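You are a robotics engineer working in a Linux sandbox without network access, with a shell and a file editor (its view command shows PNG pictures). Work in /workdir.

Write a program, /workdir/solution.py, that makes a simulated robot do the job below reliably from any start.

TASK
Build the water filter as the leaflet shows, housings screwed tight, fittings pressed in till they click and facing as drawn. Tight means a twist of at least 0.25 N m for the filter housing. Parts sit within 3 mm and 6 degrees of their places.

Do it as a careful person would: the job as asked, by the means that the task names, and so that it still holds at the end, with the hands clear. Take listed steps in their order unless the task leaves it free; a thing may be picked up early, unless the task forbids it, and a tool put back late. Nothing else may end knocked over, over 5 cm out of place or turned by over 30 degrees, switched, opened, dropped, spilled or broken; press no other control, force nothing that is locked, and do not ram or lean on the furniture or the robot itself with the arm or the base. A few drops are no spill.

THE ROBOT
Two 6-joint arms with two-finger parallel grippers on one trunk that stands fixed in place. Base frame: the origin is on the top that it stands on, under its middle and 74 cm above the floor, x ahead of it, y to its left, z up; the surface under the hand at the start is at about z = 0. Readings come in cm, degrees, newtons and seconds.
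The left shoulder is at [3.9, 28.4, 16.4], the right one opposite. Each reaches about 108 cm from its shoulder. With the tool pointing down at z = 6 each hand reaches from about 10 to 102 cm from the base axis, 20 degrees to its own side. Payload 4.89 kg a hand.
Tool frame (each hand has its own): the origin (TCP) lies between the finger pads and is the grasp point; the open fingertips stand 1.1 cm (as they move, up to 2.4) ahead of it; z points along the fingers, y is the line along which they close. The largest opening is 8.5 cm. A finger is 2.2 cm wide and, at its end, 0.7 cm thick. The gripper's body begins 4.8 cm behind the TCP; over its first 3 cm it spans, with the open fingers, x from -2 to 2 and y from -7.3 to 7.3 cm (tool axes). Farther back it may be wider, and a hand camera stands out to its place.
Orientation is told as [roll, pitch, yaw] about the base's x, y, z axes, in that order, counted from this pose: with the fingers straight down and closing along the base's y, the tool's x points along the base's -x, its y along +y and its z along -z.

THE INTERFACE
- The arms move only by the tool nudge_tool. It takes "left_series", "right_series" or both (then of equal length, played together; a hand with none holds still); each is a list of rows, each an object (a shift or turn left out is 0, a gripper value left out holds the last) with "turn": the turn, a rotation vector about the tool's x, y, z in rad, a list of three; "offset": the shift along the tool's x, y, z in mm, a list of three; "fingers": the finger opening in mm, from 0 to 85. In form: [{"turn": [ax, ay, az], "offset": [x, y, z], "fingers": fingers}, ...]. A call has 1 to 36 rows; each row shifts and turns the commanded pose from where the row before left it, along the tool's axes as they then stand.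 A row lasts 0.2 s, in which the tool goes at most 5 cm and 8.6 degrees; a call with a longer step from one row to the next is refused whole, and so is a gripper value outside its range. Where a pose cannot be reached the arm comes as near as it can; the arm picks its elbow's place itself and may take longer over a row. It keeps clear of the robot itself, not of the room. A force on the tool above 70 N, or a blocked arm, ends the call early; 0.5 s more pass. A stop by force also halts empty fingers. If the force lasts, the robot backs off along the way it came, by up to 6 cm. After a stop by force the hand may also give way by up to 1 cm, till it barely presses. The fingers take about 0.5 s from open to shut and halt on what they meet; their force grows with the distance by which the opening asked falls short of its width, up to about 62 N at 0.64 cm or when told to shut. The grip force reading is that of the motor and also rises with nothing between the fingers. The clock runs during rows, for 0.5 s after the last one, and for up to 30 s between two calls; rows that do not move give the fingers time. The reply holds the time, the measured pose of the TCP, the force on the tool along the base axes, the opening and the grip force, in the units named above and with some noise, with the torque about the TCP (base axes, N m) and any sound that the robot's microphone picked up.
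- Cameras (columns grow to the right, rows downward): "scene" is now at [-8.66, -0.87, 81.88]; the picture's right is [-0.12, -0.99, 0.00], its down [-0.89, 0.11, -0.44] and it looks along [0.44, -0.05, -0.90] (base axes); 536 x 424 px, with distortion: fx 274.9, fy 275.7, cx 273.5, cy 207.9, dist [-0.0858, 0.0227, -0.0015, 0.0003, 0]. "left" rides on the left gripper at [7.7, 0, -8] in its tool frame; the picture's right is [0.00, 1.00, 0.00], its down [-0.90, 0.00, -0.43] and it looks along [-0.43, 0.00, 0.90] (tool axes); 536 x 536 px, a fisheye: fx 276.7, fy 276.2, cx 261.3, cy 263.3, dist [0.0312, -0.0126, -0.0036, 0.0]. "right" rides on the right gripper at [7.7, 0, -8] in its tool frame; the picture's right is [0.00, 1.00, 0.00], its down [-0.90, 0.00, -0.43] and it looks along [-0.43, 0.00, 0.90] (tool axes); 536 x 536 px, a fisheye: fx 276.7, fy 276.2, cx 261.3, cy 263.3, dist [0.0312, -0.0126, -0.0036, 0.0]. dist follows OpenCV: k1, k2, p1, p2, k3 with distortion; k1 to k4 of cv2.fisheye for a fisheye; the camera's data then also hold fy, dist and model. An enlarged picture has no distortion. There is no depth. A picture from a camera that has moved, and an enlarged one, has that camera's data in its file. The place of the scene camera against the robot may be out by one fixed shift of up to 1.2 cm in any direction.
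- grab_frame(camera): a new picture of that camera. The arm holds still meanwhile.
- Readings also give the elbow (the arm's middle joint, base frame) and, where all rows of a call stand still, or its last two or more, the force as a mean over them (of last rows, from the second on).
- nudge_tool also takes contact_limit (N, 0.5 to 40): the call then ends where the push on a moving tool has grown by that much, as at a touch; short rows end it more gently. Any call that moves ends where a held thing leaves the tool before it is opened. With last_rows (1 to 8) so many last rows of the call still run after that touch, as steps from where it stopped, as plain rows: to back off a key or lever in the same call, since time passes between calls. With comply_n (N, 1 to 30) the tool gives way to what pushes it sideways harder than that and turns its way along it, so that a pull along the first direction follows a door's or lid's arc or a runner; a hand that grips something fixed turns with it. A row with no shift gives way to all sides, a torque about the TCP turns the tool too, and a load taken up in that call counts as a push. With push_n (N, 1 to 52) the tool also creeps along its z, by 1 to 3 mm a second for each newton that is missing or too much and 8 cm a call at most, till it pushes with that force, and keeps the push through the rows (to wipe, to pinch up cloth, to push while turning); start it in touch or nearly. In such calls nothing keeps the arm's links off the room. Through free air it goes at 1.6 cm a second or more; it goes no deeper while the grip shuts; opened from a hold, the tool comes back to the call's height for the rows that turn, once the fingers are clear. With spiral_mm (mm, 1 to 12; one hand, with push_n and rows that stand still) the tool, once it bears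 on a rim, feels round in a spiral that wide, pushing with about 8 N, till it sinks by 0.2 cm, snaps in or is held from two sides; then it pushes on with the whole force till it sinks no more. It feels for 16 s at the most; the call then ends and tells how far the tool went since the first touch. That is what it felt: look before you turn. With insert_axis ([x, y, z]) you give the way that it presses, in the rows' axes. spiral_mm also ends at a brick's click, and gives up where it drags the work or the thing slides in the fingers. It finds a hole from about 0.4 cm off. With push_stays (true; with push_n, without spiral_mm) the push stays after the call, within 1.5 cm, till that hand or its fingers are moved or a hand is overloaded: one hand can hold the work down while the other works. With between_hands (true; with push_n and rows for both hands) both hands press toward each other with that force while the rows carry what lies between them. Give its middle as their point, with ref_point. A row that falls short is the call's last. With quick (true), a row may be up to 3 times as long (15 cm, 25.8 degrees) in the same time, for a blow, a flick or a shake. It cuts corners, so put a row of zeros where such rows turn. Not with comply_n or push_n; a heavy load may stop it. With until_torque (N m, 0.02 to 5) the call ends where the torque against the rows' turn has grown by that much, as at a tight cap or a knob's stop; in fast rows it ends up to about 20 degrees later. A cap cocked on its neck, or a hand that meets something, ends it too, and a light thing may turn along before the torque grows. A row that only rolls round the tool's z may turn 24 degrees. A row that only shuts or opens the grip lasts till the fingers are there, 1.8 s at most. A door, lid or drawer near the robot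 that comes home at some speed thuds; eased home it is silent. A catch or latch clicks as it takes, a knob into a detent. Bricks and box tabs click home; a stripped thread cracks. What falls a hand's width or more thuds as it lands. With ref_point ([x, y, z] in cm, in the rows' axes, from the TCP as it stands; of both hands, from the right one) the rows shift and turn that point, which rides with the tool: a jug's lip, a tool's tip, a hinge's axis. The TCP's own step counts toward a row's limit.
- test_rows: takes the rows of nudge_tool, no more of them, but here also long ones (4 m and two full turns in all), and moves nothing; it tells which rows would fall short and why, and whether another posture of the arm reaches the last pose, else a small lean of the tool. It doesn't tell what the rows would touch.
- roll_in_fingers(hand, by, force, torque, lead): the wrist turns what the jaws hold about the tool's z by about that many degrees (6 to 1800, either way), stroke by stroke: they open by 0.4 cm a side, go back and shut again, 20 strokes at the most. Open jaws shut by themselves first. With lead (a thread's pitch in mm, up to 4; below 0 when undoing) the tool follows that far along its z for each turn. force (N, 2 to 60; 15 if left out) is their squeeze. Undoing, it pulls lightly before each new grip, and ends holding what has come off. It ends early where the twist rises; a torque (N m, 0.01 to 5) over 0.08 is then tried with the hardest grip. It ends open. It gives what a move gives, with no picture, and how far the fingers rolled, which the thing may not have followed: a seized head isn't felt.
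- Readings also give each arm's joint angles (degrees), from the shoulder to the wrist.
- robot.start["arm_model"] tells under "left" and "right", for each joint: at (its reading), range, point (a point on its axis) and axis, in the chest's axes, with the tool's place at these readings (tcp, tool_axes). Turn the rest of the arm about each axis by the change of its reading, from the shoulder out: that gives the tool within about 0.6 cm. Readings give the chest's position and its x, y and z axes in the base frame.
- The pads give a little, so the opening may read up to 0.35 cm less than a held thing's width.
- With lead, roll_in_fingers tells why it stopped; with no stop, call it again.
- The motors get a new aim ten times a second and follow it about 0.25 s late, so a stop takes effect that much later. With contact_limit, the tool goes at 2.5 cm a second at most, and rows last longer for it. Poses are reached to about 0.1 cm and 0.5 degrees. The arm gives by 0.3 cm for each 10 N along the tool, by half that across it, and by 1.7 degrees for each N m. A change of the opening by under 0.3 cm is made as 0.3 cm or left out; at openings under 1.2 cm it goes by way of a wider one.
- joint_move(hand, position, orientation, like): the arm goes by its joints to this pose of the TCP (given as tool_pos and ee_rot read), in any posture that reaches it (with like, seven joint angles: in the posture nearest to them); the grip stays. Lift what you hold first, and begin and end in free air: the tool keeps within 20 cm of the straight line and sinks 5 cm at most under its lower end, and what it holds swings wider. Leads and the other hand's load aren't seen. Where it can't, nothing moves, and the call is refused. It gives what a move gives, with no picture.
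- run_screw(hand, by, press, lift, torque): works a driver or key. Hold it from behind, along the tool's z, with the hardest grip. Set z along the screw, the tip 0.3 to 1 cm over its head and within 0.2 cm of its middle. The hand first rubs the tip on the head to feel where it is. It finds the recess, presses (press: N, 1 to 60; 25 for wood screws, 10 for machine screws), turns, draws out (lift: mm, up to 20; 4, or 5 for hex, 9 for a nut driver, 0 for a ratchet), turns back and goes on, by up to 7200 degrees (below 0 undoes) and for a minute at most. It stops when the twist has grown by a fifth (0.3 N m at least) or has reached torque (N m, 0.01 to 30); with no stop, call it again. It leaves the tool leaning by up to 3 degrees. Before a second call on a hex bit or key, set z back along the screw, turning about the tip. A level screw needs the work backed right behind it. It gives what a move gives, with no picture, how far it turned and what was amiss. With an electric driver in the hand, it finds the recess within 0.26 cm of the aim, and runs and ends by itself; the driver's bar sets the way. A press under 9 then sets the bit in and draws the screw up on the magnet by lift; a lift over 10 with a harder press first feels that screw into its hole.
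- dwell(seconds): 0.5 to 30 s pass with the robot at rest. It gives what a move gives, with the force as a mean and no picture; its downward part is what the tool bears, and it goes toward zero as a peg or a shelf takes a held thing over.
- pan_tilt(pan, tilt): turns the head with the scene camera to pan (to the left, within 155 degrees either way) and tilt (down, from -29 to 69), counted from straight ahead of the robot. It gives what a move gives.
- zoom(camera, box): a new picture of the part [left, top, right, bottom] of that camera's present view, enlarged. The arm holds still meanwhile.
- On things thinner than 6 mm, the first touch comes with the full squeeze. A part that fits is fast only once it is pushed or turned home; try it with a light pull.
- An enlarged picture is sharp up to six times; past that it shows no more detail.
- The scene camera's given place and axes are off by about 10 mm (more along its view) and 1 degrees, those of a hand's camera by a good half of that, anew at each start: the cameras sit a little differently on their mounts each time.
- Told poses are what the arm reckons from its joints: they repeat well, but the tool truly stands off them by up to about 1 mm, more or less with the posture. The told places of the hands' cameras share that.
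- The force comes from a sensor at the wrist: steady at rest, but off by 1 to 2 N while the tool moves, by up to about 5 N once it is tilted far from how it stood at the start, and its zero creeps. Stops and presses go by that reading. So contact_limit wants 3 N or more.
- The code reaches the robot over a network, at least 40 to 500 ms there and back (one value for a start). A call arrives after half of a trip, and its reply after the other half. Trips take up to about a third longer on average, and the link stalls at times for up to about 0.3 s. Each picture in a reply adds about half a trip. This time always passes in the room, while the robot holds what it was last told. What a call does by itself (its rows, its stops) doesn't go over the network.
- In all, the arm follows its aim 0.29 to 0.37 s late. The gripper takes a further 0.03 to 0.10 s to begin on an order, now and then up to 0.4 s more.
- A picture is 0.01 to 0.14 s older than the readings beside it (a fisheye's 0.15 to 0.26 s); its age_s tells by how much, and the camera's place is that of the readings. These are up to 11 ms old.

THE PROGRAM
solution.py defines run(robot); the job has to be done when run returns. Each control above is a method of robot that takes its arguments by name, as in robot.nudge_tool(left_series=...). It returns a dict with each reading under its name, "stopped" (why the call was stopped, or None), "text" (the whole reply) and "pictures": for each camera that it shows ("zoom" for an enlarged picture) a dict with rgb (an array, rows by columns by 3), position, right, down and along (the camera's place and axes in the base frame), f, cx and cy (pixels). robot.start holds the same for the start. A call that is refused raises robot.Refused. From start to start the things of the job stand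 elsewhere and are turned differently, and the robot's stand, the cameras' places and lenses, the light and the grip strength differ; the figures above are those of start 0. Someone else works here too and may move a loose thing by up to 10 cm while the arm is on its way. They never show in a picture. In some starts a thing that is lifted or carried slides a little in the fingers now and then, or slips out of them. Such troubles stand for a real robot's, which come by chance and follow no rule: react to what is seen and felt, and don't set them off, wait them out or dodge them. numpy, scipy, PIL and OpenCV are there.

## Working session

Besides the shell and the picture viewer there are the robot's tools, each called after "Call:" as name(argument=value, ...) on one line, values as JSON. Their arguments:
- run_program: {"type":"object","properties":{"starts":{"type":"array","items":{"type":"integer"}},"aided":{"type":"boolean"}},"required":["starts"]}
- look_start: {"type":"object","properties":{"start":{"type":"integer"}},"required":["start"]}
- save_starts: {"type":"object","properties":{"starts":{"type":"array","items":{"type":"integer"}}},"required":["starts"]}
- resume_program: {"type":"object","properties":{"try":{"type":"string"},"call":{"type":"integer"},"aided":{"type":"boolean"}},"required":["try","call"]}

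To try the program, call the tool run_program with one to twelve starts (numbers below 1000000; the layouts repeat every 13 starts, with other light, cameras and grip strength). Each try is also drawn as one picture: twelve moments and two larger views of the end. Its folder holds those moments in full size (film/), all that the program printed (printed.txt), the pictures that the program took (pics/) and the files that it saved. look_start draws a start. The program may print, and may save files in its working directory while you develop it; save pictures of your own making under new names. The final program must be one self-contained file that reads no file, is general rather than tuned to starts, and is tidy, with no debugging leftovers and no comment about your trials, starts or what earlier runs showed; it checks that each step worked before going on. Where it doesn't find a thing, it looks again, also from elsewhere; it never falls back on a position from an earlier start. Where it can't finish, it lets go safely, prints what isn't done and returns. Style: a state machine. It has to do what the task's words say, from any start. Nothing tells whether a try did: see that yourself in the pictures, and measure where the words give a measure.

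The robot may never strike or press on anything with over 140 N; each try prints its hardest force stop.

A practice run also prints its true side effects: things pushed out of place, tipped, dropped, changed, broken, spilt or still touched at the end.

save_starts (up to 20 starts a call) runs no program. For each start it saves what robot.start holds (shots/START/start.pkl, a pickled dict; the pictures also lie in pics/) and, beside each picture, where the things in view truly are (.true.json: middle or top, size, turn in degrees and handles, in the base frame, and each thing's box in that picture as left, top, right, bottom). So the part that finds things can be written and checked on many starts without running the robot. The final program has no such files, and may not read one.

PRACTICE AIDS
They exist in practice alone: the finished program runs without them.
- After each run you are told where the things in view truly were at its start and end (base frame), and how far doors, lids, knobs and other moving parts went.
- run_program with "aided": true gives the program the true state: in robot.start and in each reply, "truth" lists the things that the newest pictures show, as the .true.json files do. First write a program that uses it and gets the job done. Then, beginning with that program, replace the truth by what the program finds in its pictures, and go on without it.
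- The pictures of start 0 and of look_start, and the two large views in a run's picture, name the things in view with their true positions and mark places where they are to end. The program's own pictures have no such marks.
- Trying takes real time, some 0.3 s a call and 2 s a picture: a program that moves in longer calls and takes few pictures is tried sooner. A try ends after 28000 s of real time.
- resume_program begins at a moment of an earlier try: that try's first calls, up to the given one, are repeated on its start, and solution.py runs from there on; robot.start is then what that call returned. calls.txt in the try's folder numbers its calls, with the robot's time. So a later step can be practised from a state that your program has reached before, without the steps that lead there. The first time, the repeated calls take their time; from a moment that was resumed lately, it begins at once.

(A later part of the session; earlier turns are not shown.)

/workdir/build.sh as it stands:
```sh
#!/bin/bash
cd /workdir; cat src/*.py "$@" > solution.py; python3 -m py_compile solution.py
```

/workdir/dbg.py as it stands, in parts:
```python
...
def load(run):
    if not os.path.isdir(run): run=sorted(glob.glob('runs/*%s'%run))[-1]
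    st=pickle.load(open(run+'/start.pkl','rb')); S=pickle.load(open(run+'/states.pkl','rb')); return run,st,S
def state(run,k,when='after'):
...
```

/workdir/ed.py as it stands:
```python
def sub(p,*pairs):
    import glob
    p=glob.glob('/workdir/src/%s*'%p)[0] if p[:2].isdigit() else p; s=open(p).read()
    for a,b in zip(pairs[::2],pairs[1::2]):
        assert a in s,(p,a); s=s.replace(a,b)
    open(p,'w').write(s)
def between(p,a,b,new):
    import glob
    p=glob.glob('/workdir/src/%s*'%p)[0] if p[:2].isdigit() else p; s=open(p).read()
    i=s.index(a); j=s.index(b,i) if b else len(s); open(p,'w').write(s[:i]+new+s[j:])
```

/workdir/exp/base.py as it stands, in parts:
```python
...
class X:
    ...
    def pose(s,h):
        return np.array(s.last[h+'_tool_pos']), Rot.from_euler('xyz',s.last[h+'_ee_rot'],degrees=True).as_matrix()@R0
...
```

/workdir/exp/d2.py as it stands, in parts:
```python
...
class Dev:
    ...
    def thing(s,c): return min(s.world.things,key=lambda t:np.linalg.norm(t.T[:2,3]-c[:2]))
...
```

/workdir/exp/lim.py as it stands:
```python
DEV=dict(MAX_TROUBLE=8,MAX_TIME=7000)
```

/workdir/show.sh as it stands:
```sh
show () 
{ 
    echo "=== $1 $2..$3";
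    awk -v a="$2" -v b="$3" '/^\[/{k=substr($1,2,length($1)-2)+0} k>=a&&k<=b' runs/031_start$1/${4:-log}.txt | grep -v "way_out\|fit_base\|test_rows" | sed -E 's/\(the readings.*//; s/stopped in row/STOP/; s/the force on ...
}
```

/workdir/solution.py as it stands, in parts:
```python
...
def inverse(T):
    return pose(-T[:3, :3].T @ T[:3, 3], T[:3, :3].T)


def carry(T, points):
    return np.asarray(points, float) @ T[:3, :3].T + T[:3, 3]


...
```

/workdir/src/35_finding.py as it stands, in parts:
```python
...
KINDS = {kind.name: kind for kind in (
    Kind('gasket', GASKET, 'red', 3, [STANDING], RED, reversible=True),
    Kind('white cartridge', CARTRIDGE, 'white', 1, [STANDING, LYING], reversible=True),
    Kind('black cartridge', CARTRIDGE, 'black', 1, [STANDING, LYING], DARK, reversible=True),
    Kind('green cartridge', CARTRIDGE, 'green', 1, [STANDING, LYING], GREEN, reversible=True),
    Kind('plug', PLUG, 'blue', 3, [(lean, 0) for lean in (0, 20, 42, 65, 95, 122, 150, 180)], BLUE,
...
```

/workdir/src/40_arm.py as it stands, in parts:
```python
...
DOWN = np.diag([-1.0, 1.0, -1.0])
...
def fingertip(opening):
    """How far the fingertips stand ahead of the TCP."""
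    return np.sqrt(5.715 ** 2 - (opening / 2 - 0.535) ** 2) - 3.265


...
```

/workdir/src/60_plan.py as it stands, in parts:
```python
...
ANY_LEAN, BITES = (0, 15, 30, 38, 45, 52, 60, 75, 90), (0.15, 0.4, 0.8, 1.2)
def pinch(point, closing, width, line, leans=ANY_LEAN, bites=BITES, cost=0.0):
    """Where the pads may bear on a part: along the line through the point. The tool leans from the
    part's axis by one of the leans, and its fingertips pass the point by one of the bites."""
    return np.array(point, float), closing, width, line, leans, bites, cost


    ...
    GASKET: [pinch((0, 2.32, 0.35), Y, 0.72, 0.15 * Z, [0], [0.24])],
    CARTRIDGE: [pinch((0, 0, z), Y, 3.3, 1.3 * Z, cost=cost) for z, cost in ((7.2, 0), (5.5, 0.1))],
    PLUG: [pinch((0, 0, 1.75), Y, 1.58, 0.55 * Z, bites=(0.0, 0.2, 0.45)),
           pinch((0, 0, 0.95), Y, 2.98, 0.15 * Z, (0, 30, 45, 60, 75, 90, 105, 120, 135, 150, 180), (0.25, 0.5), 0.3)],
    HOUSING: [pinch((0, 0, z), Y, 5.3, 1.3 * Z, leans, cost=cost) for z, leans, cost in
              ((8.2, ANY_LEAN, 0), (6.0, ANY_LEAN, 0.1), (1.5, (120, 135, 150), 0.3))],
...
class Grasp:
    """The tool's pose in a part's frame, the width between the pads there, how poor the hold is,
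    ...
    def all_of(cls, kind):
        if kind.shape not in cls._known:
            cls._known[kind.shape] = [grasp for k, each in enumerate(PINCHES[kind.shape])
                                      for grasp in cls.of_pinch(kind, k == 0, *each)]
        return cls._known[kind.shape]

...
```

```bash
cd /workdir; source show.sh; show 66 42 43 detail 210;  show 68 18 19 detail 210; show 71 52 53 detail 210;  show 71 144 144 detail 210; show 71 193 193 detail 210
```

```text
=== 66 42..43
[42] bring #229 t414 real808 white cartridge at the white dot
      first_move white cartridge n2 1.01 left w3.30 gcost0.00 lean0 open3.3 -> white cartridge at the white dot lean1 
   #231 nudge l n13  f -> [44.32, 27.97, 19.77] [0.0, -0.4, 135.3] w2.68 g0 F[0.6, 1.1, -0.2] M[-0.17, 0.1, 0.01] STOP 6 (left hand): the held thing left the tool; the commanded pose is now the measured one 
  !!! TROUBLE the move ended early: STOP 6 (left hand): the held thing left the tool; the commanded pose is now the measured one
[43] recover #231 t418 real812 white cartridge at the white dot
   #232 nudge l n3  f -> [44.32, 27.96, 19.77] [0.0, -0.4, 135.3] w2.68 g0 F[0.3, 0.9, -0.2] M[-0.13, 0.06, 0.01]  
   #233 nudge l n1  f41.1 -> [44.32, 27.96, 19.76] [0.0, -0.4, 135.3] w4.08 g0 F[0.2, 1.0, -0.2] M[-0.15, 0.04, 0.01]  
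   #234 nudge l n5  f -> [44.3, 27.94, 23.79] [0.0, -0.4, 135.3] w4.08 g0 F[0.4, 0.3, -0.2] M[-0.05, 0.07, -0.01]  
=== 68 18..19
[18] bring #123 t215 real565 gasket at the black dot
      first_move gasket n2 1.50 left w0.72 gcost0.00 lean4 open0.7 -> gasket at the black dot lean2 
   #125 nudge l n8  f -> [30.07, 22.79, 11.42] [0.0, 0.9, -81.2] w0.00 g37 F[0.3, -0.2, -0.7] M[0.04, 0.07, 0.0] STOP 5 (left hand): the held thing left the tool; the commanded pose is now the measured one 
  !!! TROUBLE the move ended early: STOP 5 (left hand): the held thing left the tool; the commanded pose is now the measured one
[19] recover #125 t218 real568 gasket at the black dot
   #126 nudge l n3  f -> [30.07, 22.79, 11.41] [0.0, 0.9, -81.2] w0.00 g36 F[0.3, 0.2, -0.7] M[-0.02, 0.08, 0.0]  
   #127 nudge l n1  f13.799999999999999 -> [30.07, 22.79, 11.41] [0.0, 0.9, -81.2] w1.41 g0 F[0.4, 0.1, -0.8] M[-0.01, 0.09, 0.01]  
   #128 nudge l n5  f -> [30.06, 22.77, 15.45] [0.0, 0.9, -81.2] w1.41 g0 F[0.1, 0.3, -0.8] M[-0.06, 0.02, -0.01]  
=== 71 52..53
[52] bring #268 t462 real884 black cartridge at the black dot
      first_move black cartridge n2 1.00 left w3.30 gcost0.00 lean0 open3.3 -> black cartridge at the black dot lean1 
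   #270 nudge l n10  f -> [25.56, -5.57, 21.15] [0.0, 0.1, 40.6] w2.69 g0 F[-0.9, 0.0, -1.4] M[-0.01, -0.11, 0.0] STOP 8 (left hand): the held thing left the tool; the commanded pose is now the measured one 
  !!! TROUBLE the move ended early: STOP 8 (left hand): the held thing left the tool; the commanded pose is now the measured one
[53] recover #270 t465 real888 black cartridge at the black dot
   #271 nudge l n3  f -> [25.57, -5.58, 21.14] [0.0, 0.2, 40.6] w2.69 g0 F[-0.6, 0.2, -1.0] M[-0.02, -0.07, 0.0]  
   #272 nudge l n1  f41.0 -> [25.57, -5.58, 21.14] [0.0, 0.2, 40.6] w4.08 g0 F[-0.6, 0.1, -1.2] M[-0.01, -0.08, 0.0]  
   #273 nudge l n6  f -> [25.52, -5.52, 25.15] [0.0, 0.2, 40.6] w4.08 g0 F[0.1, -1.1, -1.5] M[0.16, 0.02, -0.02]  
=== 71 144..144
[144] bring #709 t1225 real2144 housing at the green dot
      first_move housing n2 1.70 right w5.30 gcost0.00 lean135 open5.3 -> housing at the green dot lean45 
   #711 nudge r n35  f -> [41.56, -23.48, 17.81] [-3.2, 42.2, 51.2] w4.56 g0 F[-1.0, -2.7, -0.8] M[0.3, -0.09, -0.08] STOP 8 (right hand): the held thing left the tool; the commanded pose is now the measured on
      heard thud #711
  !!! TROUBLE the move ended early: STOP 8 (right hand): the held thing left the tool; the commanded pose is now the measured one
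=== 71 193..193
[193] bring #959 t1740 real2942 elbow
      first_move elbow n36 3.66 right w4.08 gcost0.00 lean37 open4.1 -> holder lean52 
   #961 nudge r n27  f -> [22.6, -27.06, 19.94] [-7.6, -49.6, -51.9] w0.00 g33 F[-0.5, -1.8, 0.6] M[0.33, 0.0, 0.13] STOP 26 (right hand): the held thing left the tool; the commanded pose is now the measured on
      heard thud #961
  !!! TROUBLE the move ended early: STOP 26 (right hand): the held thing left the tool; the commanded pose is now the measured one
```

```bash
cd /workdir; python3 - <<'E'
from dbg import *
run,st,S=load('031_start68'); last=None
for k,s in enumerate(S):
    for p in s['pics']:
        t=[(tuple(x['centre']),x.get('tilt'),x.get('yaw')) for x in p['readings'].get('truth') or [] if 'housing' in x['name']]
        for x in t:
            last=last or set()
            if x[0] not in last: last.add(x[0]); print(k,s['name'],p['n'],x)
E
source show.sh; show 68 124 131 detail 200 | head -60
```

```text
0 overview 2 ((45.4, -24.2, 3.7), 90, 169.0)
0 overview 2 ((45.5, -34.4, 6.0), 0, -93.0)
0 overview 2 ((46.6, -46.2, 3.7), 90, -71.0)
127 pick 594 ((45.5, -24.2, 3.7), 90, 0.0)
127 pick 594 ((45.5, -34.4, 9.2), 0, -93.0)
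127 pick 594 ((12.9, -63.5, 2.7), 90, -153.0)
128 bring 597 ((32.4, 2.6, 19.7), 0, -90.0)
128 bring 597 ((7.8, -65.8, 2.7), 90, 29.0)
129 align 601 ((32.4, 2.5, 10.4), 0, -90.0)
132 inspect 606 ((32.5, 2.5, 9.6), 0, -90.0)
135 sight 643 ((32.5, 2.5, 8.7), 0, -94.0)
146 pick 719 ((45.5, -24.3, 6.8), 90, -80.0)
147 bring 722 ((25.5, -1.9, 20.2), 1, -85.0)
148 align 726 ((25.4, -1.9, 10.2), 0, -85.0)
148 align 728 ((25.4, -2.1, 10.4), 0, -85.0)
151 inspect 732 ((25.4, -2.2, 9.6), 0, -85.0)
154 sight 773 ((25.4, -2.3, 8.7), 0, -91.0)
154 sight 773 ((32.5, 2.4, 8.7), 0, -94.0)
157 pick 796 ((7.8, -65.8, 6.0), 90, 30.0)
158 bring 801 ((41.7, -7.9, 4.2), 89, 178.0)
163 locate 809 ((41.4, -8.0, 2.7), 90, 180.0)
164 pick 827 ((41.4, -8.0, 5.9), 90, 179.0)
165 bring 830 ((18.4, -6.8, 19.9), 1, 97.0)
166 align 834 ((18.3, -7.0, 10.1), 1, 93.0)
169 inspect 839 ((18.3, -6.9, 9.6), 0, 93.0)
172 sight 879 ((18.3, -6.9, 8.7), 0, 71.0)
183 sight 917 ((25.4, -2.2, 8.7), 0, -91.0)
=== 68 124..131
[124] sight #571 t905 real1551 housing at the white dot
   #573 nudge l n6  f -> [40.99, -1.92, 19.55] [16.9, 19.9, 6.4] w2.32 g0 F[-0.1, 0.3, 0.5] M[-0.04, -0.02, 0.0]  
   #574 zoom left [157, 85, 374, 303]
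   #576 nudge l n12  f -> [26.12, -1.55, 20.66] [22.9, -13.2, -42.8] w2.32 g0 F[0.0, 0.5, -1.2] M[-0.03, -0.07, -0.05]  
   #577 zoom left [158, 87, 375, 304]
      follow_base True 0.89 [25.26 -2.19 -0.01] t0.0 y-146 | true [25.4, -2.2] y-146.0 
[125] choose #577 t912 real1559 housing at the white dot
      first_move housing n2 1.00 right w5.30 gcost0.00 lean0 open6.9 -> housing at the white dot lean0 
      first_move housing n0 None 
      first_move housing n0 None 
[126] locate #577 t912 real1559 housing at the white dot
   #579 nudge l n22  f -> [47.89, 36.03, 46.03] [0.0, -0.1, 0.0] w2.32 g0 F[-0.3, 0.7, -0.5] M[-0.11, -0.06, 0.01]  
   #581 nudge r n8  f -> [51.42, -34.34, 21.56] [-0.1, 12.0, 0.0] w4.10 g0 F[-0.8, 0.2, 0.2] M[-0.04, -0.14, 0.02]  
   #582 zoom right [132, 69, 385, 322]
   #584 nudge r n7  f -> [41.75, -34.31, 22.2] [-0.2, -21.8, 0.2] w4.10 g0 F[0.9, 0.8, 0.2] M[-0.12, 0.16, -0.03]  
   #585 zoom right [132, 69, 385, 322]
      detect ['housing'] any=(False,)
          housing 0.68 [ 45.55 -34.39   1.  ] t0.0 y-0 | true [45.5, -34.4, 6.0] t0 y-93.0 err [0.05 0.01 0.  ] 
[127] pick #585 t925 real1574 housing at the white dot
      first_move housing n2 1.04 right w5.30 gcost0.00 lean0 open6.9 -> housing at the white dot lean0 
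   #586 nudge r n1  f69.0 -> [41.76, -34.31, 22.19] [-0.2, -21.8, 0.3] w6.92 g0 F[0.7, 0.9, 0.3] M[-0.13, 0.14, -0.03]  
   #588 nudge r n1  f -> [43.03, -34.35, 19.4] [0.0, -14.8, 0.2] w6.92 g0 F[0.2, 0.8, 0.3] M[-0.13, 0.05, -0.01]  
   #589 nudge r n4 {'contact_limit': 12} f -> [45.54, -34.38, 13.8] [0.2, -0.1, -0.1] w6.92 g0 F[0.0, 0.5, 0.6] M[-0.08, 0.01, 0.02]  
   #590 zoom right [136, 139, 380, 383]
      fit in pick moved [ 0.04 -0.    0.  ] [-0.  0.  0.] agree 0.68 vis 0.84 0.68 | true [45.5, -34.4, 6.0] t0 y-93.0 err [0.09 0.01 0.  ]
   #591 nudge r n8 {'contact_limit': 6} f -> [45.56, -34.4, 10.08] [0.2, -0.1, -0.1] w6.92 g0 F[0.1, 0.2, 0.6] M[-0.03, 0.02, 0.03]  
   #592 nudge r n1  f45.5 -> [45.55, -34.4, 10.11] [0.2, -0.1, -0.1] w5.40 g36 F[-0.1, 0.3, 0.7] M[-0.08, -0.01, 0.02]  
   #593 nudge r n5  f -> [45.53, -34.38, 13.29] [0.2, -0.1, -0.1] w5.40 g36 F[0.1, -0.1, -0.1] M[0.01, 0.02, -0.01]  
   #594 zoom right [121, 153, 398, 429]
      measure_grip 0.67 d[ 0.02 -0.08  0.05] r[ 0.3 -0.1 -0. ] w5.40 at [ 45.52 -34.43   4.2 ] t0.2 y-0 | true [45.5, -34.4, 9.2] t0 y-93.0 err [ 0.01 -0.02  0.  ] 
[128] bring #594 t940 real1591 housing at the white dot
      first_move housing n2 1.00 right w5.30 gcost0.00 lean0 open5.3 -> housing at the white dot lean0 
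   #596 nudge r n17  f -> [32.48, 2.61, 23.86] [0.2, -0.2, 3.1] w5.36 g36 F[0.0, 0.7, -0.2] M[-0.1, -0.01, 0.02]  
   #597 zoom right [120, 152, 396, 429]
      measure_grip 0.68 d[ 0.02 -0.06  0.04] r[ 0.3  0.  -0. ] w5.36 at [32.49  2.58 14.78] t0.2 y3 | true [32.4, 2.6, 19.7] t0 y-90.0 err [ 0.08 -0.01  0.08] 
   #598 zoom right [127, 78, 387, 338]
[129] align #598 t945 real1604 housing at the white dot
   #599 nudge r n2  f -> [32.39, 2.49, 23.91] [0.2, -0.2, 3.2] w5.36 g36 F[-0.1, 0.7, 0.0] M[-0.1, -0.01, 0.01]  
   #600 nudge r n19 {'contact_limit': 6} f -> [32.46, 2.51, 14.54] [0.2, -0.1, 3.1] w5.36 g36 F[0.0, 0.5, 0.1] M[-0.06, -0.01, 0.01]  
   #601 zoom right [151, 147, 365, 361]
      measure_grip 0.66 d[ 0.01 -0.03  0.01] r[ 0.3  0.5 -0.1] w5.36 at [32.46  2.51  5.49] t0.4 y3 | true [32.4, 2.5, 10.4] t0 y-90.0 err [0.1  0.02 0.09] 
      refit moved [ 0.19 -0.01  0.07] score 0.74 vis 0.20 
   #602 nudge r n2  f -> [32.46, 2.51, 14.54] [0.2, -0.2, 3.1] w5.36 g36 F[0.0, 0.4, 0.2] M[-0.06, 0.0, 0.01]  
[130] insert #602 t955 real1618 housing at the white dot
   #603 nudge r n7 {'contact_limit': 5} f -> [32.51, 2.52, 13.73] [0.2, -0.2, 3.1] w5.36 g36 F[-0.1, 0.6, 1.1] M[-0.09, -0.04, 0.0] STOP 7 (right hand): contact
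[131] release #603 t958 real1622 housing at the white dot
   #604 nudge r n1  f61.00000000000001 -> [32.51, 2.52, 13.72] [0.2, -0.2, 3.1] w6.08 g0 F[-0.1, 0.6, 0.6] M[-0.08, -0.02, 0.0]  
   #605 nudge r n5  f -> [32.54, 2.53, 17.55] [0.2, -0.2, 3.1] w6.08 g0 F[0.1, 0.5, 0.1] M[-0.07, 0.0, -0.01]  
      release at [32.53  2.52  4.68] t0.3 y3 height 1.00 
```

```bash
cd /workdir; python3 - <<'E'
from dbg import *
run,st,S=load('031_start68'); last=None
for k,s in enumerate(S[:130]):
    for p in s['pics']:
        t=[(tuple(x['centre']),x.get('tilt'),x.get('yaw')) for x in p['readings'].get('truth') or [] if 'housing' in x['name']]
        if t and (k<3 or k>100): print(k,s['name'],p['n'],p['cam'],p['readings'].get('time_s'),t)
E
RAW=1 python3 dbg.py 031_start68 126 127
```

```text
0 overview 2 scene 0.0 [((45.4, -24.2, 3.7), 90, 169.0), ((45.5, -34.4, 6.0), 0, -93.0), ((46.6, -46.2, 3.7), 90, -71.0)]
0 overview 3 scene 0.0 [((45.4, -24.2, 3.7), 90, 169.0), ((45.5, -34.4, 6.0), 0, -93.0), ((46.6, -46.2, 3.7), 90, -71.0)]
0 overview 4 scene 0.0 [((45.4, -24.2, 3.7), 90, 169.0), ((45.5, -34.4, 6.0), 0, -93.0), ((46.6, -46.2, 3.7), 90, -71.0)]
0 overview 5 scene 0.0 [((45.4, -24.2, 3.7), 90, 169.0), ((45.5, -34.4, 6.0), 0, -93.0), ((46.6, -46.2, 3.7), 90, -71.0)]
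1 survey 14 left 14.9 [((45.4, -24.2, 3.7), 90, 169.0), ((45.5, -34.4, 6.0), 0, -93.0), ((46.6, -46.2, 3.7), 90, -71.0)]
1 survey 17 left 23.3 [((45.4, -24.2, 3.7), 90, 169.0), ((45.5, -34.4, 6.0), 0, -93.0), ((46.6, -46.2, 3.7), 90, -71.0)]
1 survey 20 left 29.1 [((45.4, -24.2, 3.7), 90, 169.0), ((45.5, -34.4, 6.0), 0, -93.0), ((46.6, -46.2, 3.7), 90, -71.0)]
1 survey 21 left 29.1 [((45.4, -24.2, 3.7), 90, 169.0), ((45.5, -34.4, 6.0), 0, -93.0), ((46.6, -46.2, 3.7), 90, -71.0)]
1 survey 24 left 37.3 [((45.4, -24.2, 3.7), 90, 169.0), ((45.5, -34.4, 6.0), 0, -93.0), ((46.6, -46.2, 3.7), 90, -71.0)]
1 survey 27 left 40.6 [((45.4, -24.2, 3.7), 90, 169.0), ((45.5, -34.4, 6.0), 0, -93.0), ((46.6, -46.2, 3.7), 90, -71.0)]
1 survey 30 left 45.6 [((45.4, -24.2, 3.7), 90, 169.0), ((45.5, -34.4, 6.0), 0, -93.0), ((46.6, -46.2, 3.7), 90, -71.0)]
1 survey 35 right 54.0 [((45.4, -24.2, 3.7), 90, 169.0), ((45.5, -34.4, 6.0), 0, -93.0), ((46.6, -46.2, 3.7), 90, -71.0)]
1 survey 38 right 65.7 [((45.4, -24.2, 3.7), 90, 169.0), ((45.5, -34.4, 6.0), 0, -93.0), ((46.6, -46.2, 3.7), 90, -71.0)]
1 survey 41 right 71.4 [((45.4, -24.2, 3.7), 90, 169.0), ((45.5, -34.4, 6.0), 0, -93.0), ((46.6, -46.2, 3.7), 90, -71.0)]
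1 survey 42 right 71.4 [((45.4, -24.2, 3.7), 90, 169.0), ((45.5, -34.4, 6.0), 0, -93.0), ((46.6, -46.2, 3.7), 90, -71.0)]
1 survey 45 right 78.2 [((45.4, -24.2, 3.7), 90, 169.0), ((45.5, -34.4, 6.0), 0, -93.0), ((46.6, -46.2, 3.7), 90, -71.0)]
1 survey 48 right 81.4 [((45.4, -24.2, 3.7), 90, 169.0), ((45.5, -34.4, 6.0), 0, -93.0), ((46.6, -46.2, 3.7), 90, -71.0)]
1 survey 51 right 85.5 [((45.4, -24.2, 3.7), 90, 169.0), ((45.5, -34.4, 6.0), 0, -93.0), ((46.6, -46.2, 3.7), 90, -71.0)]
102 sight 493 left 785.6 [((45.4, -24.2, 3.7), 90, 169.0), ((45.5, -34.4, 6.0), 0, -93.0), ((46.6, -46.2, 3.7), 90, -71.0)]
102 sight 496 left 792.0 [((45.4, -24.2, 3.7), 90, 169.0), ((45.5, -34.4, 6.0), 0, -93.0), ((46.6, -46.2, 3.7), 90, -71.0)]
104 locate 499 left 796.1 [((45.4, -24.2, 3.7), 90, 169.0), ((45.5, -34.4, 6.0), 0, -93.0), ((46.6, -46.2, 3.7), 90, -71.0)]
104 locate 502 left 799.1 [((45.4, -24.2, 3.7), 90, 169.0), ((45.5, -34.4, 6.0), 0, -93.0), ((46.6, -46.2, 3.7), 90, -71.0)]
105 pick 507 left 807.7 [((45.4, -24.2, 3.7), 90, 169.0), ((45.5, -34.4, 6.0), 0, -93.0), ((46.6, -46.2, 3.7), 90, -71.0)]
105 pick 511 left 813.8 [((45.4, -24.2, 3.7), 90, 169.0), ((45.5, -34.4, 6.0), 0, -93.0), ((46.6, -46.2, 3.7), 90, -71.0)]
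106 bring 515 left 821.1 [((45.4, -24.2, 3.7), 90, 169.0), ((45.5, -34.4, 6.0), 0, -93.0), ((46.6, -46.2, 3.7), 90, -71.0)]
106 bring 516 left 821.1 [((45.4, -24.2, 3.7), 90, 169.0), ((45.5, -34.4, 6.0), 0, -93.0), ((46.6, -46.2, 3.7), 90, -71.0)]
107 align 519 left 825.4 [((45.4, -24.2, 3.7), 90, 169.0), ((45.5, -34.4, 6.0), 0, -93.0), ((46.6, -46.2, 3.7), 90, -71.0)]
111 inspect 527 left 839.7 [((45.4, -24.2, 3.7), 90, 169.0), ((45.5, -34.4, 6.0), 0, -93.0), ((46.6, -46.2, 3.7), 90, -71.0)]
111 inspect 530 left 844.5 [((45.4, -24.2, 3.7), 90, 169.0), ((45.5, -34.4, 6.0), 0, -93.0), ((46.6, -46.2, 3.7), 90, -71.0)]
113 sight 533 left 847.7 [((45.4, -24.2, 3.7), 90, 169.0), ((45.5, -34.4, 6.0), 0, -93.0), ((46.6, -46.2, 3.7), 90, -71.0)]
113 sight 536 left 852.6 [((45.4, -24.2, 3.7), 90, 169.0), ((45.5, -34.4, 6.0), 0, -93.0), ((46.6, -46.2, 3.7), 90, -71.0)]
115 locate 539 left 856.8 [((45.4, -24.2, 3.7), 90, 169.0), ((45.5, -34.4, 6.0), 0, -93.0), ((46.6, -46.2, 3.7), 90, -71.0)]
115 locate 542 left 859.9 [((45.4, -24.2, 3.7), 90, 169.0), ((45.5, -34.4, 6.0), 0, -93.0), ((46.6, -46.2, 3.7), 90, -71.0)]
116 pick 547 left 868.4 [((45.4, -24.2, 3.7), 90, 169.0), ((45.5, -34.4, 6.0), 0, -93.0), ((46.6, -46.2, 3.7), 90, -71.0)]
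116 pick 552 left 875.4 [((45.4, -24.2, 3.7), 90, 169.0), ((45.5, -34.4, 6.0), 0, -93.0), ((46.6, -46.2, 3.7), 90, -71.0)]
117 bring 556 left 883.2 [((45.4, -24.2, 3.7), 90, 169.0), ((45.5, -34.4, 6.0), 0, -93.0), ((46.6, -46.2, 3.7), 90, -71.0)]
117 bring 557 left 883.2 [((45.4, -24.2, 3.7), 90, 169.0), ((45.5, -34.4, 6.0), 0, -93.0), ((46.6, -46.2, 3.7), 90, -71.0)]
118 align 559 left 886.1 [((45.4, -24.2, 3.7), 90, 169.0), ((45.5, -34.4, 6.0), 0, -93.0), ((46.6, -46.2, 3.7), 90, -71.0)]
122 inspect 568 left 901.6 [((45.4, -24.2, 3.7), 90, 169.0), ((45.5, -34.4, 6.0), 0, -93.0), ((46.6, -46.2, 3.7), 90, -71.0)]
122 inspect 571 left 905.1 [((45.4, -24.2, 3.7), 90, 169.0), ((45.5, -34.4, 6.0), 0, -93.0), ((46.6, -46.2, 3.7), 90, -71.0)]
124 sight 574 left 908.4 [((45.4, -24.2, 3.7), 90, 169.0), ((45.5, -34.4, 6.0), 0, -93.0), ((46.6, -46.2, 3.7), 90, -71.0)]
124 sight 577 left 912.4 [((45.4, -24.2, 3.7), 90, 169.0), ((45.5, -34.4, 6.0), 0, -93.0), ((46.6, -46.2, 3.7), 90, -71.0)]
126 locate 582 right 921.9 [((45.4, -24.2, 3.7), 90, 169.0), ((45.5, -34.4, 6.0), 0, -93.0), ((46.6, -46.2, 3.7), 90, -71.0)]
126 locate 585 right 924.9 [((45.4, -24.2, 3.7), 90, 169.0), ((45.5, -34.4, 6.0), 0, -93.0), ((46.6, -46.2, 3.7), 90, -71.0)]
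127 pick 590 right 933.4 [((45.4, -24.2, 3.7), 90, 169.0), ((45.5, -34.4, 6.0), 0, -93.0), ((46.6, -46.2, 3.7), 90, -71.0)]
127 pick 594 right 939.5 [((45.5, -24.2, 3.7), 90, 0.0), ((45.5, -34.4, 9.2), 0, -93.0), ((12.9, -63.5, 2.7), 90, -153.0)]
128 bring 597 right 945.1 [((45.5, -24.2, 3.7), 90, 0.0), ((32.4, 2.6, 19.7), 0, -90.0), ((7.8, -65.8, 2.7), 90, 29.0)]
128 bring 598 right 945.1 [((45.5, -24.2, 3.7), 90, 0.0), ((32.4, 2.6, 19.7), 0, -90.0), ((7.8, -65.8, 2.7), 90, 29.0)]
129 align 601 right 953.1 [((45.5, -24.2, 3.7), 90, 0.0), ((32.4, 2.5, 10.4), 0, -90.0), ((7.8, -65.8, 2.7), 90, 29.0)]
```

View /workdir/v/a.png

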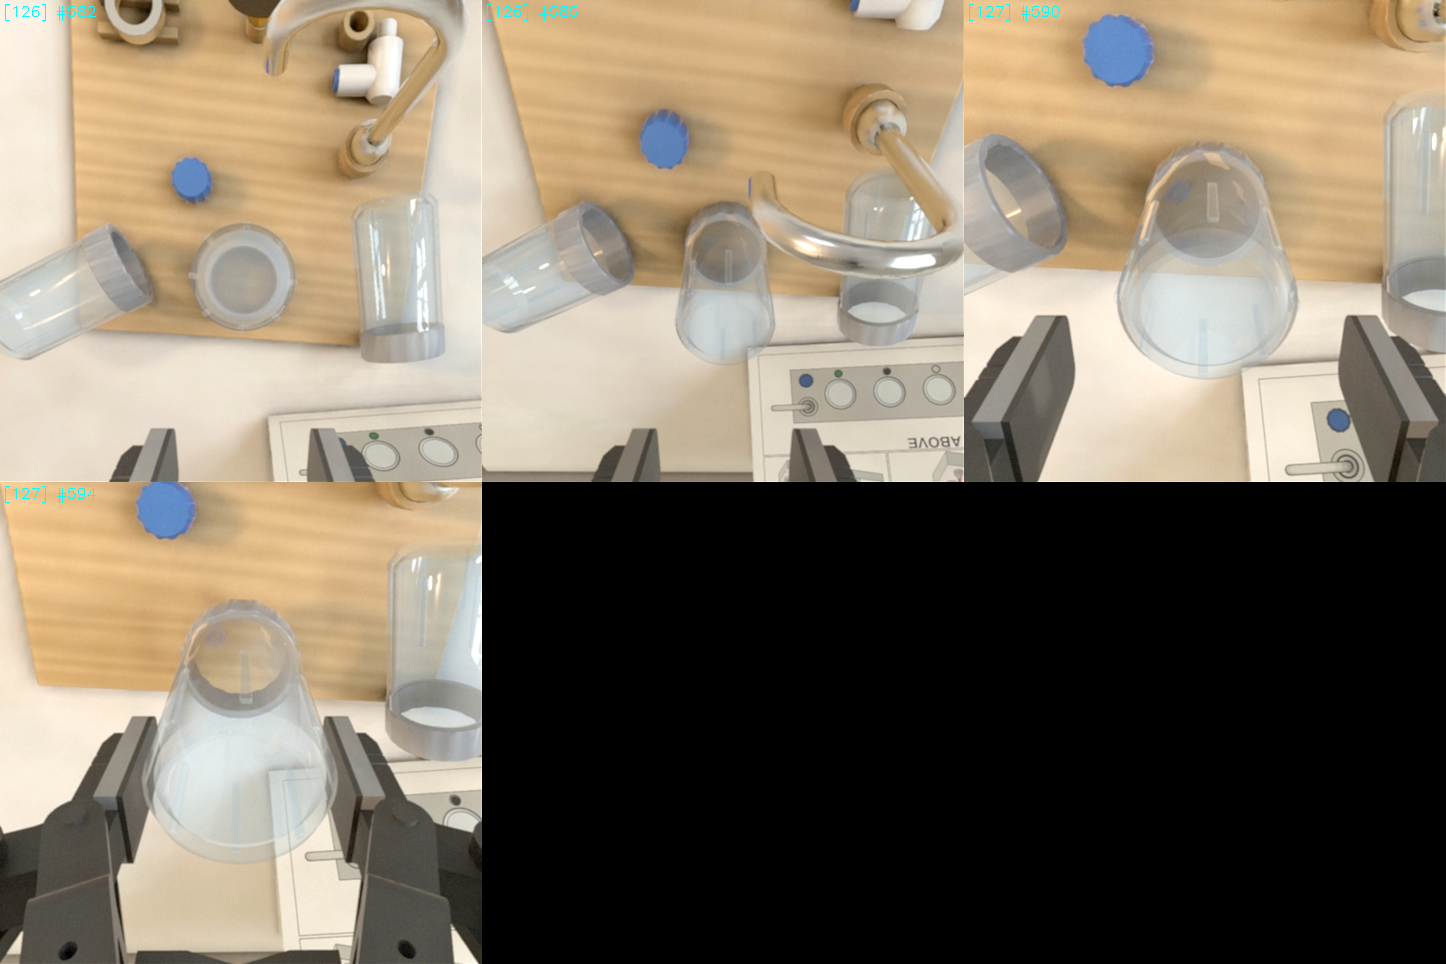

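```bash
cd /workdir; python3 - <<'E'
from dbg import *
np.set_printoptions(suppress=True,precision=2)
def rel(pos,rot,T,w):
    tool=pose(pos,Rotation.from_euler('xyz',rot,True).as_matrix()@DOWN)
    ax=carry(inverse(tool)@T,[(0,0,z) for z in np.arange(0,10.1,1)]); print('tip',fingertip(w)); print(ax[np.abs(ax[:,0])<2.5])
b,V=state('031_start71',149); rel([41.97,-18.85,4.26],[17,29.5,23.7],b.thing.T,5.3)
for g in Grasp.all_of(KINDS['housing']):
    if abs(g.cost-.19)<.006: print(g.G[:3,3],g.G[:3,2])
E
source show.sh; show 71 143 143 detail 200;  show 71 156 156 detail 200; RAW=1 python3 dbg.py 031_start71 143 150 156
```

```text
tip 2.044237233350945
[[ 2.    0.01  3.04]
 [ 1.13  0.01  2.54]
 [ 0.27  0.02  2.04]
 [-0.6   0.02  1.54]
 [-1.46  0.02  1.04]]
[1.64 0.   9.15] [-0.87  0.   -0.5 ]
[1.64 0.   9.15] [-0.87  0.   -0.5 ]
[1.83 0.   8.69] [-0.97  0.   -0.26]
[1.83 0.   8.69] [-0.97  0.   -0.26]
=== 71 143..143
[143] pick #699 t1205 real2121 housing at the green dot
      first_move housing n3 2.37 right w5.30 gcost0.00 lean45 open6.9 -> housing at the green dot lean45 
   #700 nudge r n1  f69.0 -> [46.42, -20.97, 16.81] [34.3, 8.2, 99.9] w6.89 g0 F[-0.8, -1.8, -0.6] M[0.22, -0.09, -0.11]  
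   #702 nudge r n3  f -> [45.09, -21.09, 13.56] [30.0, 24.6, 86.8] w6.89 g0 F[0.3, -1.5, 0.0] M[0.24, -0.02, -0.13]  
   #703 nudge r n7 {'contact_limit': 12} f -> [42.69, -21.24, 7.71] [0.5, 45.3, 50.2] w6.89 g0 F[-0.3, -1.9, 0.4] M[0.3, -0.11, -0.09]  
   #704 zoom right [133, 80, 407, 355]
      fit in pick moved [ 0.03  0.   -0.  ] [ 0.1 -0.   0.4] agree 0.62 vis 1.00 0.62 | true [38.0, -27.0, 3.7] t90 y-34.0 err [0.12 0.19 0.05]
   #705 nudge r n2  f -> [42.78, -21.26, 7.78] [-0.1, 45.0, 50.8] w6.89 g0 F[-0.3, -2.1, -0.4] M[0.27, -0.06, -0.11]  
   #706 nudge r n9 {'contact_limit': 6} f -> [40.77, -23.6, 4.66] [-0.1, 45.0, 50.8] w6.89 g0 F[-0.6, -1.8, -0.2] M[0.24, -0.09, -0.08]  
   #707 nudge r n1  f45.5 -> [40.78, -23.6, 4.68] [-0.1, 45.0, 50.8] w5.32 g45 F[-0.7, -1.9, -0.1] M[0.23, -0.11, -0.07]  
   #708 nudge r n5  f -> [40.78, -23.6, 7.9] [0.0, 45.4, 51.0] w5.32 g45 F[-1.1, -2.8, -2.0] M[0.27, -0.08, -0.11]  
   #709 zoom right [108, 80, 442, 413]
      measure_grip 0.64 d[-0.02  0.01  0.07] r[-0.3 -0.1  0.2] w5.32 at [ 35.03 -30.68   7.02] t90.3 y37 | true [38.0, -27.0, 6.9] t90 y30.0 err [0.2  0.19 0.1 ] 
=== 71 156..156
[156] pick #763 t1314 real2276 housing at the green dot
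      first_move housing n256 3.01 right w5.30 gcost0.46 lean41 open6.9 -> housing at the green dot lean52 
   #764 nudge r n1  f69.0 -> [45.75, -16.7, 16.75] [-31.9, -0.2, -51.6] w6.92 g0 F[-1.0, -1.7, -0.4] M[0.21, -0.13, -0.06]  
   #766 nudge r n4  f -> [44.54, -17.77, 13.88] [-27.2, 20.2, -31.3] w6.92 g0 F[0.7, -1.3, 0.1] M[0.19, 0.03, -0.12]  
   #767 nudge r n10 {'contact_limit': 12} f -> [42.04, -19.91, 7.95] [18.9, 36.6, 31.3] w6.92 g0 F[0.1, -1.2, -0.3] M[0.14, 0.0, -0.13]  
   #768 zoom right [133, 120, 410, 397]
      fit in pick moved [ 0.08  0.07 -0.  ] [-0.   0.   0.3] agree 0.62 vis 1.00 0.62 | true [37.3, -20.2, 2.7] t90 y110.0 err [0.19 0.12 0.12]
   #769 nudge r n2  f -> [42.13, -19.82, 7.94] [18.8, 36.6, 31.3] w6.92 g0 F[0.0, -1.3, -0.2] M[0.18, -0.02, -0.15]  
   #770 nudge r n10 {'contact_limit': 6} f -> [39.09, -19.85, 4.39] [18.9, 36.6, 31.3] w6.92 g0 F[-0.2, -1.8, -0.2] M[0.23, -0.03, -0.18]  
   #771 nudge r n2  f -> [39.08, -19.97, 4.39] [18.8, 36.6, 31.3] w6.92 g0 F[0.1, -1.7, -0.4] M[0.22, 0.01, -0.18]  
   #772 nudge r n1  f45.5 -> [39.09, -19.96, 4.41] [18.9, 36.6, 31.3] w5.41 g45 F[0.2, -1.6, -0.3] M[0.2, 0.05, -0.18]  
   #773 nudge r n5  f -> [39.05, -19.95, 7.57] [18.9, 36.6, 31.3] w5.41 g45 F[-0.5, -1.4, -1.4] M[0.17, -0.04, -0.16]  
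   #774 zoom right [106, 138, 446, 478]
      measure_grip 0.61 d[-0.08 -0.02  0.02] r[ 0.3  0.1 -0.4] w5.41 at [ 32.76 -21.76   5.94] t90.1 y-69 | true [37.2, -20.2, 5.9] t90 y110.0 err [0.25 0.17 0.03] 
```

View /workdir/v/a.png

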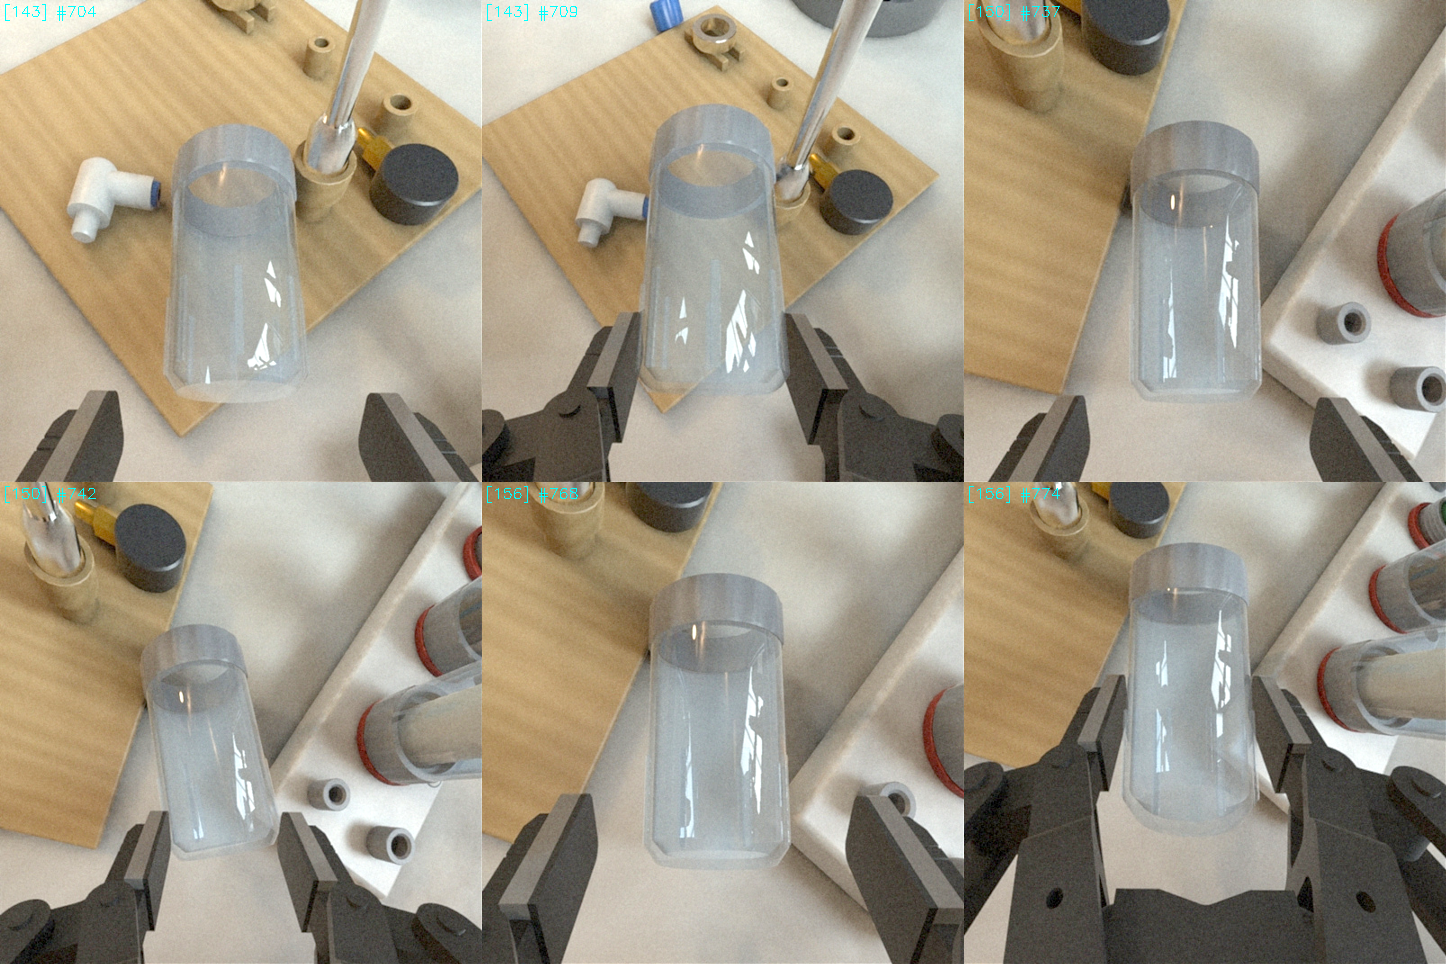

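```bash
cd /workdir; python3 - <<'E'
from ed import *
sub('60',
"CARTRIDGE: [pinch((0, 0, z), Y, 3.3, 1.3 * Z, cost=cost)","CARTRIDGE: [pinch((0, 0, z), Y, 3.3, 1.3 * Z, ANY_LEAN, BITES[1:], cost)",
"pinch((0, 0, z), Y, 5.3, 1.3 * Z, leans, cost=cost)","pinch((0, 0, z), Y, 5.3, 1.3 * Z, leans, BITES[1:], cost)")
E
./build.sh exp/dev.py exp/lim.py; ls runs/031_start63/film; python3 -c "
import cv2; print(cv2.imread('runs/031_start63/film.png').shape)"; (python3 t12.py 13 14 15 16 17 18 19 > /tmp/a.txt &  python3 t12.py 20 21 22 23 24 25 > /tmp/b.txt; wait); cat /tmp/a.txt /tmp/b.txt | grep -v "gauge\|elbow"
```

```text
00_0s.png
01_33s.png
02_112s.png
03_164s.png
04_256s.png
05_362s.png
06_564s.png
07_773s.png
08_954s.png
09_1118s.png
10_1381s.png
11_1538s.png
(1000, 1280, 3)
== 13 0
== 14 1
  housing  1s n207 [104] r c2.9 46/59 z8.8 w5.3>
  housing  4s n727 [89] r c4.6 30/0 z8.2 w5.3>table [90] r c2.4 45/44 z9.1 w5.3>
  housing  2s n366 [89] r c4.4 0/0 z6.0 w5.3>table [90] r c2.4 45/44 z9.1 w5.3>
== 15 2
  housing  2s n357 [89] r c3.4 40/59 z6.3 w5.3>
== 16 3
  housing  1s n321 [89] r c3.2 41/59 z6.1 w5.3>
== 17 4
  black ca 2s n266 [89] l c3.3 32/60 z8.2 w3.3>
== 18 5
  housing  1s n281 [89] r c3.1 32/60 z6.1 w5.3>
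== 19 6
== 20 7
  plug     1s n136 [121] l c5.1 21/64 z0.9 w3.0>table [41] r c1.5 26/15 z3.9 w1.6>
== 21 8
  housing  2s n332 [90] r c4.4 15/0 z8.2 w5.3>table [90] r c2.4 45/44 z9.1 w5.3>
== 22 9
  housing  3s n704 [90] r c3.5 33/59 z5.9 w5.3>
== 23 10
  housing  1s n302 [99] r c4.3 9/0 z8.2 w5.3>table [90] r c2.3 45/45 z9.1 w5.3>
== 24 11
== 25 12
```

View /workdir/runs/031_start63/film.png

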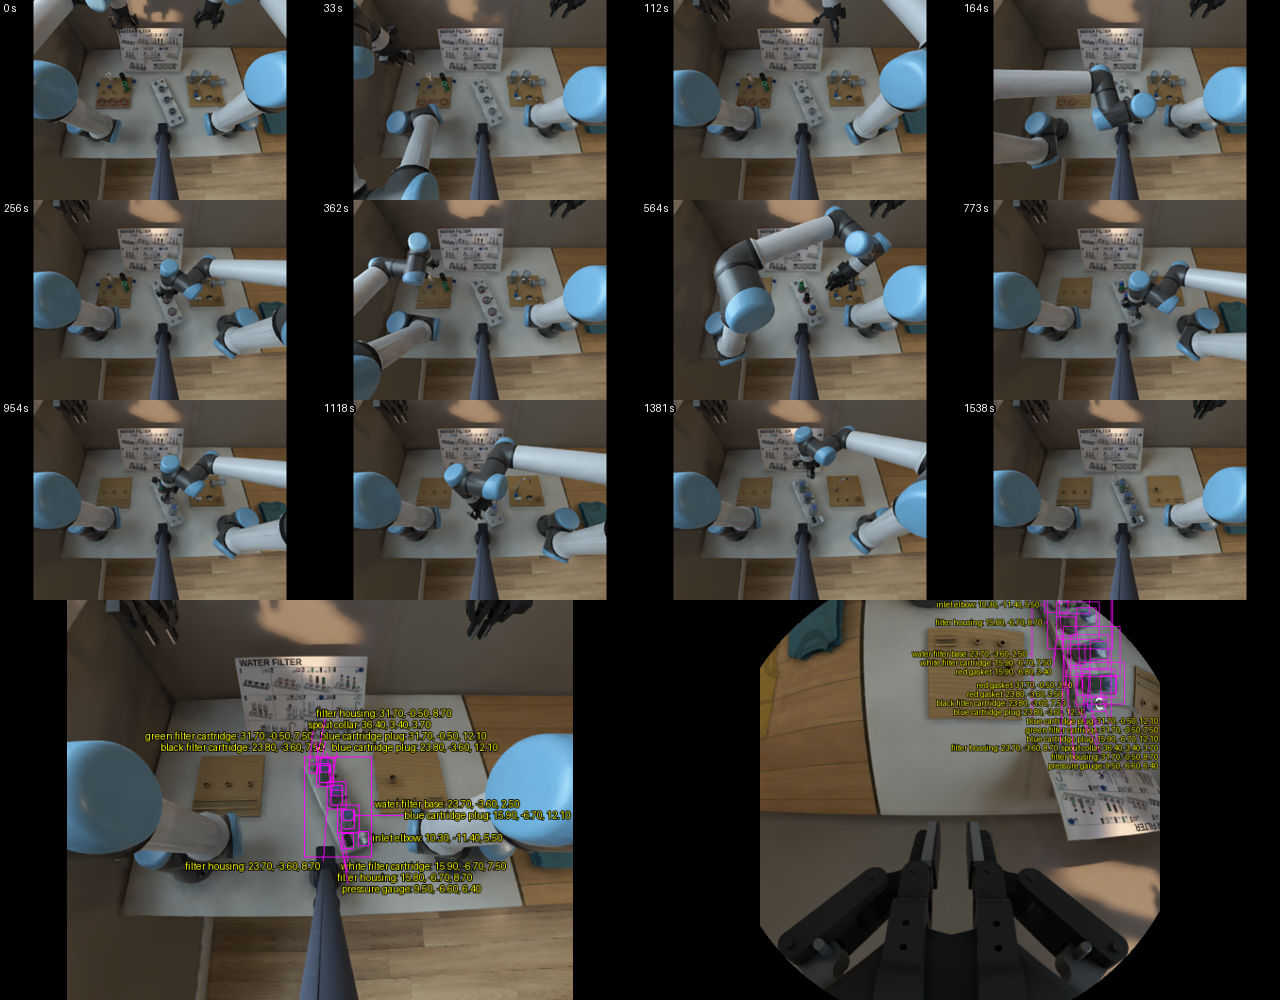

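```bash
cd /workdir; source show.sh; show 72 158 170 log 190; grep -n "zoom\|nudge" runs/031_start72/calls.txt | sed -n 1,3p; head -3 runs/031_start72/calls.txt; wc -l runs/031_start72/calls.txt; cat resume.txt 2>/dev/null
```

```text
=== 72 158..170
[158] choose #785 t1272 real2303 gauge
[159] locate #785 t1272 real2304 gauge
      detect ['gauge'] any=(False,)
          gauge 0.86 [ 38.53 -16.64   0.89] t90.4 y-121 | true [39.9, -13.9, 0.9] t90 y150.0 err [ 0.17 -0.11 -0.03] (3.7s)
[160] pick #796 t1288 real2325 gauge
      first_move gauge n10 3.06 right w3.78 gcost0.52 lean45 open5.4 -> gauge lean45 
      fit in pick moved [-0.19  0.08  0.  ] [-0.1  0.   0.1] agree 0.91 vis 1.00 0.75 | true [39.9, -13.9, 0.9] t90 y150.0 err [-0.02 -0.03 -0.03]
      measure_grip 0.81 d[-0.11 -0.02 -0.08] r[-0.3 -1.3  0.3] w3.76 at [ 38.27 -16.55   4.19] t91.6 y-117 | true [39.8, -13.8, 4.1] t90 y145.0 err [-0.   -0.12  0.01] 
[161] bring #806 t1306 real2345 gauge
      first_move gauge n2 1.80 right w3.78 gcost0.00 lean45 open3.8 -> gauge lean46 
      measure_grip 0.82 d[-0.13 -0.01 -0.07] r[-0.2 -1.2  0.3] w3.76 at [40.33 -2.01 15.1 ] t0.2 y92 | true [40.2, -2.0, 18.3] t5 y-178.0 err [ 0.13  0.   -0.15] 
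[162] align #810 t1310 real2354 gauge
      measure_grip 0.80 d[-0.16 -0.01 -0.05] r[-0.2 -1.1  0.3] w3.76 at [40.38 -2.05  4.99] t0.1 y92 | true [40.2, -2.0, 8.2] t8 y-178.0 err [ 0.18 -0.04 -0.17] 
      refit moved [-0.14 -0.15 -0.01] score 0.78 vis 0.29 
      measure_grip 0.81 d[-0.18 -0.01 -0.08] r[-0.2 -1.2  0.3] w3.76 at [40.17 -2.21  5.08] t0.2 y92 | true [40.0, -2.1, 8.3] t8 y-178.0 err [ 0.17 -0.1  -0.18] 
      refit moved [ 0.01 -0.02 -0.01] score 0.78 vis 0.30 
[163] insert #815 t1319 real2366 gauge
[164] push #817 t1333 real2434 gauge
[165] release #820 t1339 real2461 gauge
      release at [40.81 -2.15  3.54] t3.4 y92 height 0.15 
[166] inspect #822 t1342 real2469 gauge
      follow_base True 0.84 [25.85 -0.2  -0.01] t0.0 y-178 | true [25.8, -0.2] y-178.0 
      seen 0.80 [40.21 -2.16  3.39] t0.0 y99 off [-0.   -0.01  0.  ] | true [40.2, -2.2, 6.6] t0 y-169.0 err [ 0.01  0.04 -0.16]
[167] press #826 t1346 real2474 gauge
      refit moved [ 0.07 -0.11 -0.01] score 0.73 vis 0.37 
      heard snap #834
      press pressed True 
[168] inspect #835 t1359 real2494 gauge
[169] accept #835 t1359 real2494 gauge
[170] sight #835 t1359 real2494 elbow
      follow_base True 0.89 [25.91 -0.26 -0.01] t0.0 y-178 | true [25.8, -0.2] y-178.0 
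2:2 0.3 s zoom
3:3 1.2 s zoom
4:4 1.8 s zoom
1 0.1 s grab_frame
2 0.3 s zoom
3 1.2 s zoom
1077 runs/031_start72/calls.txt
```

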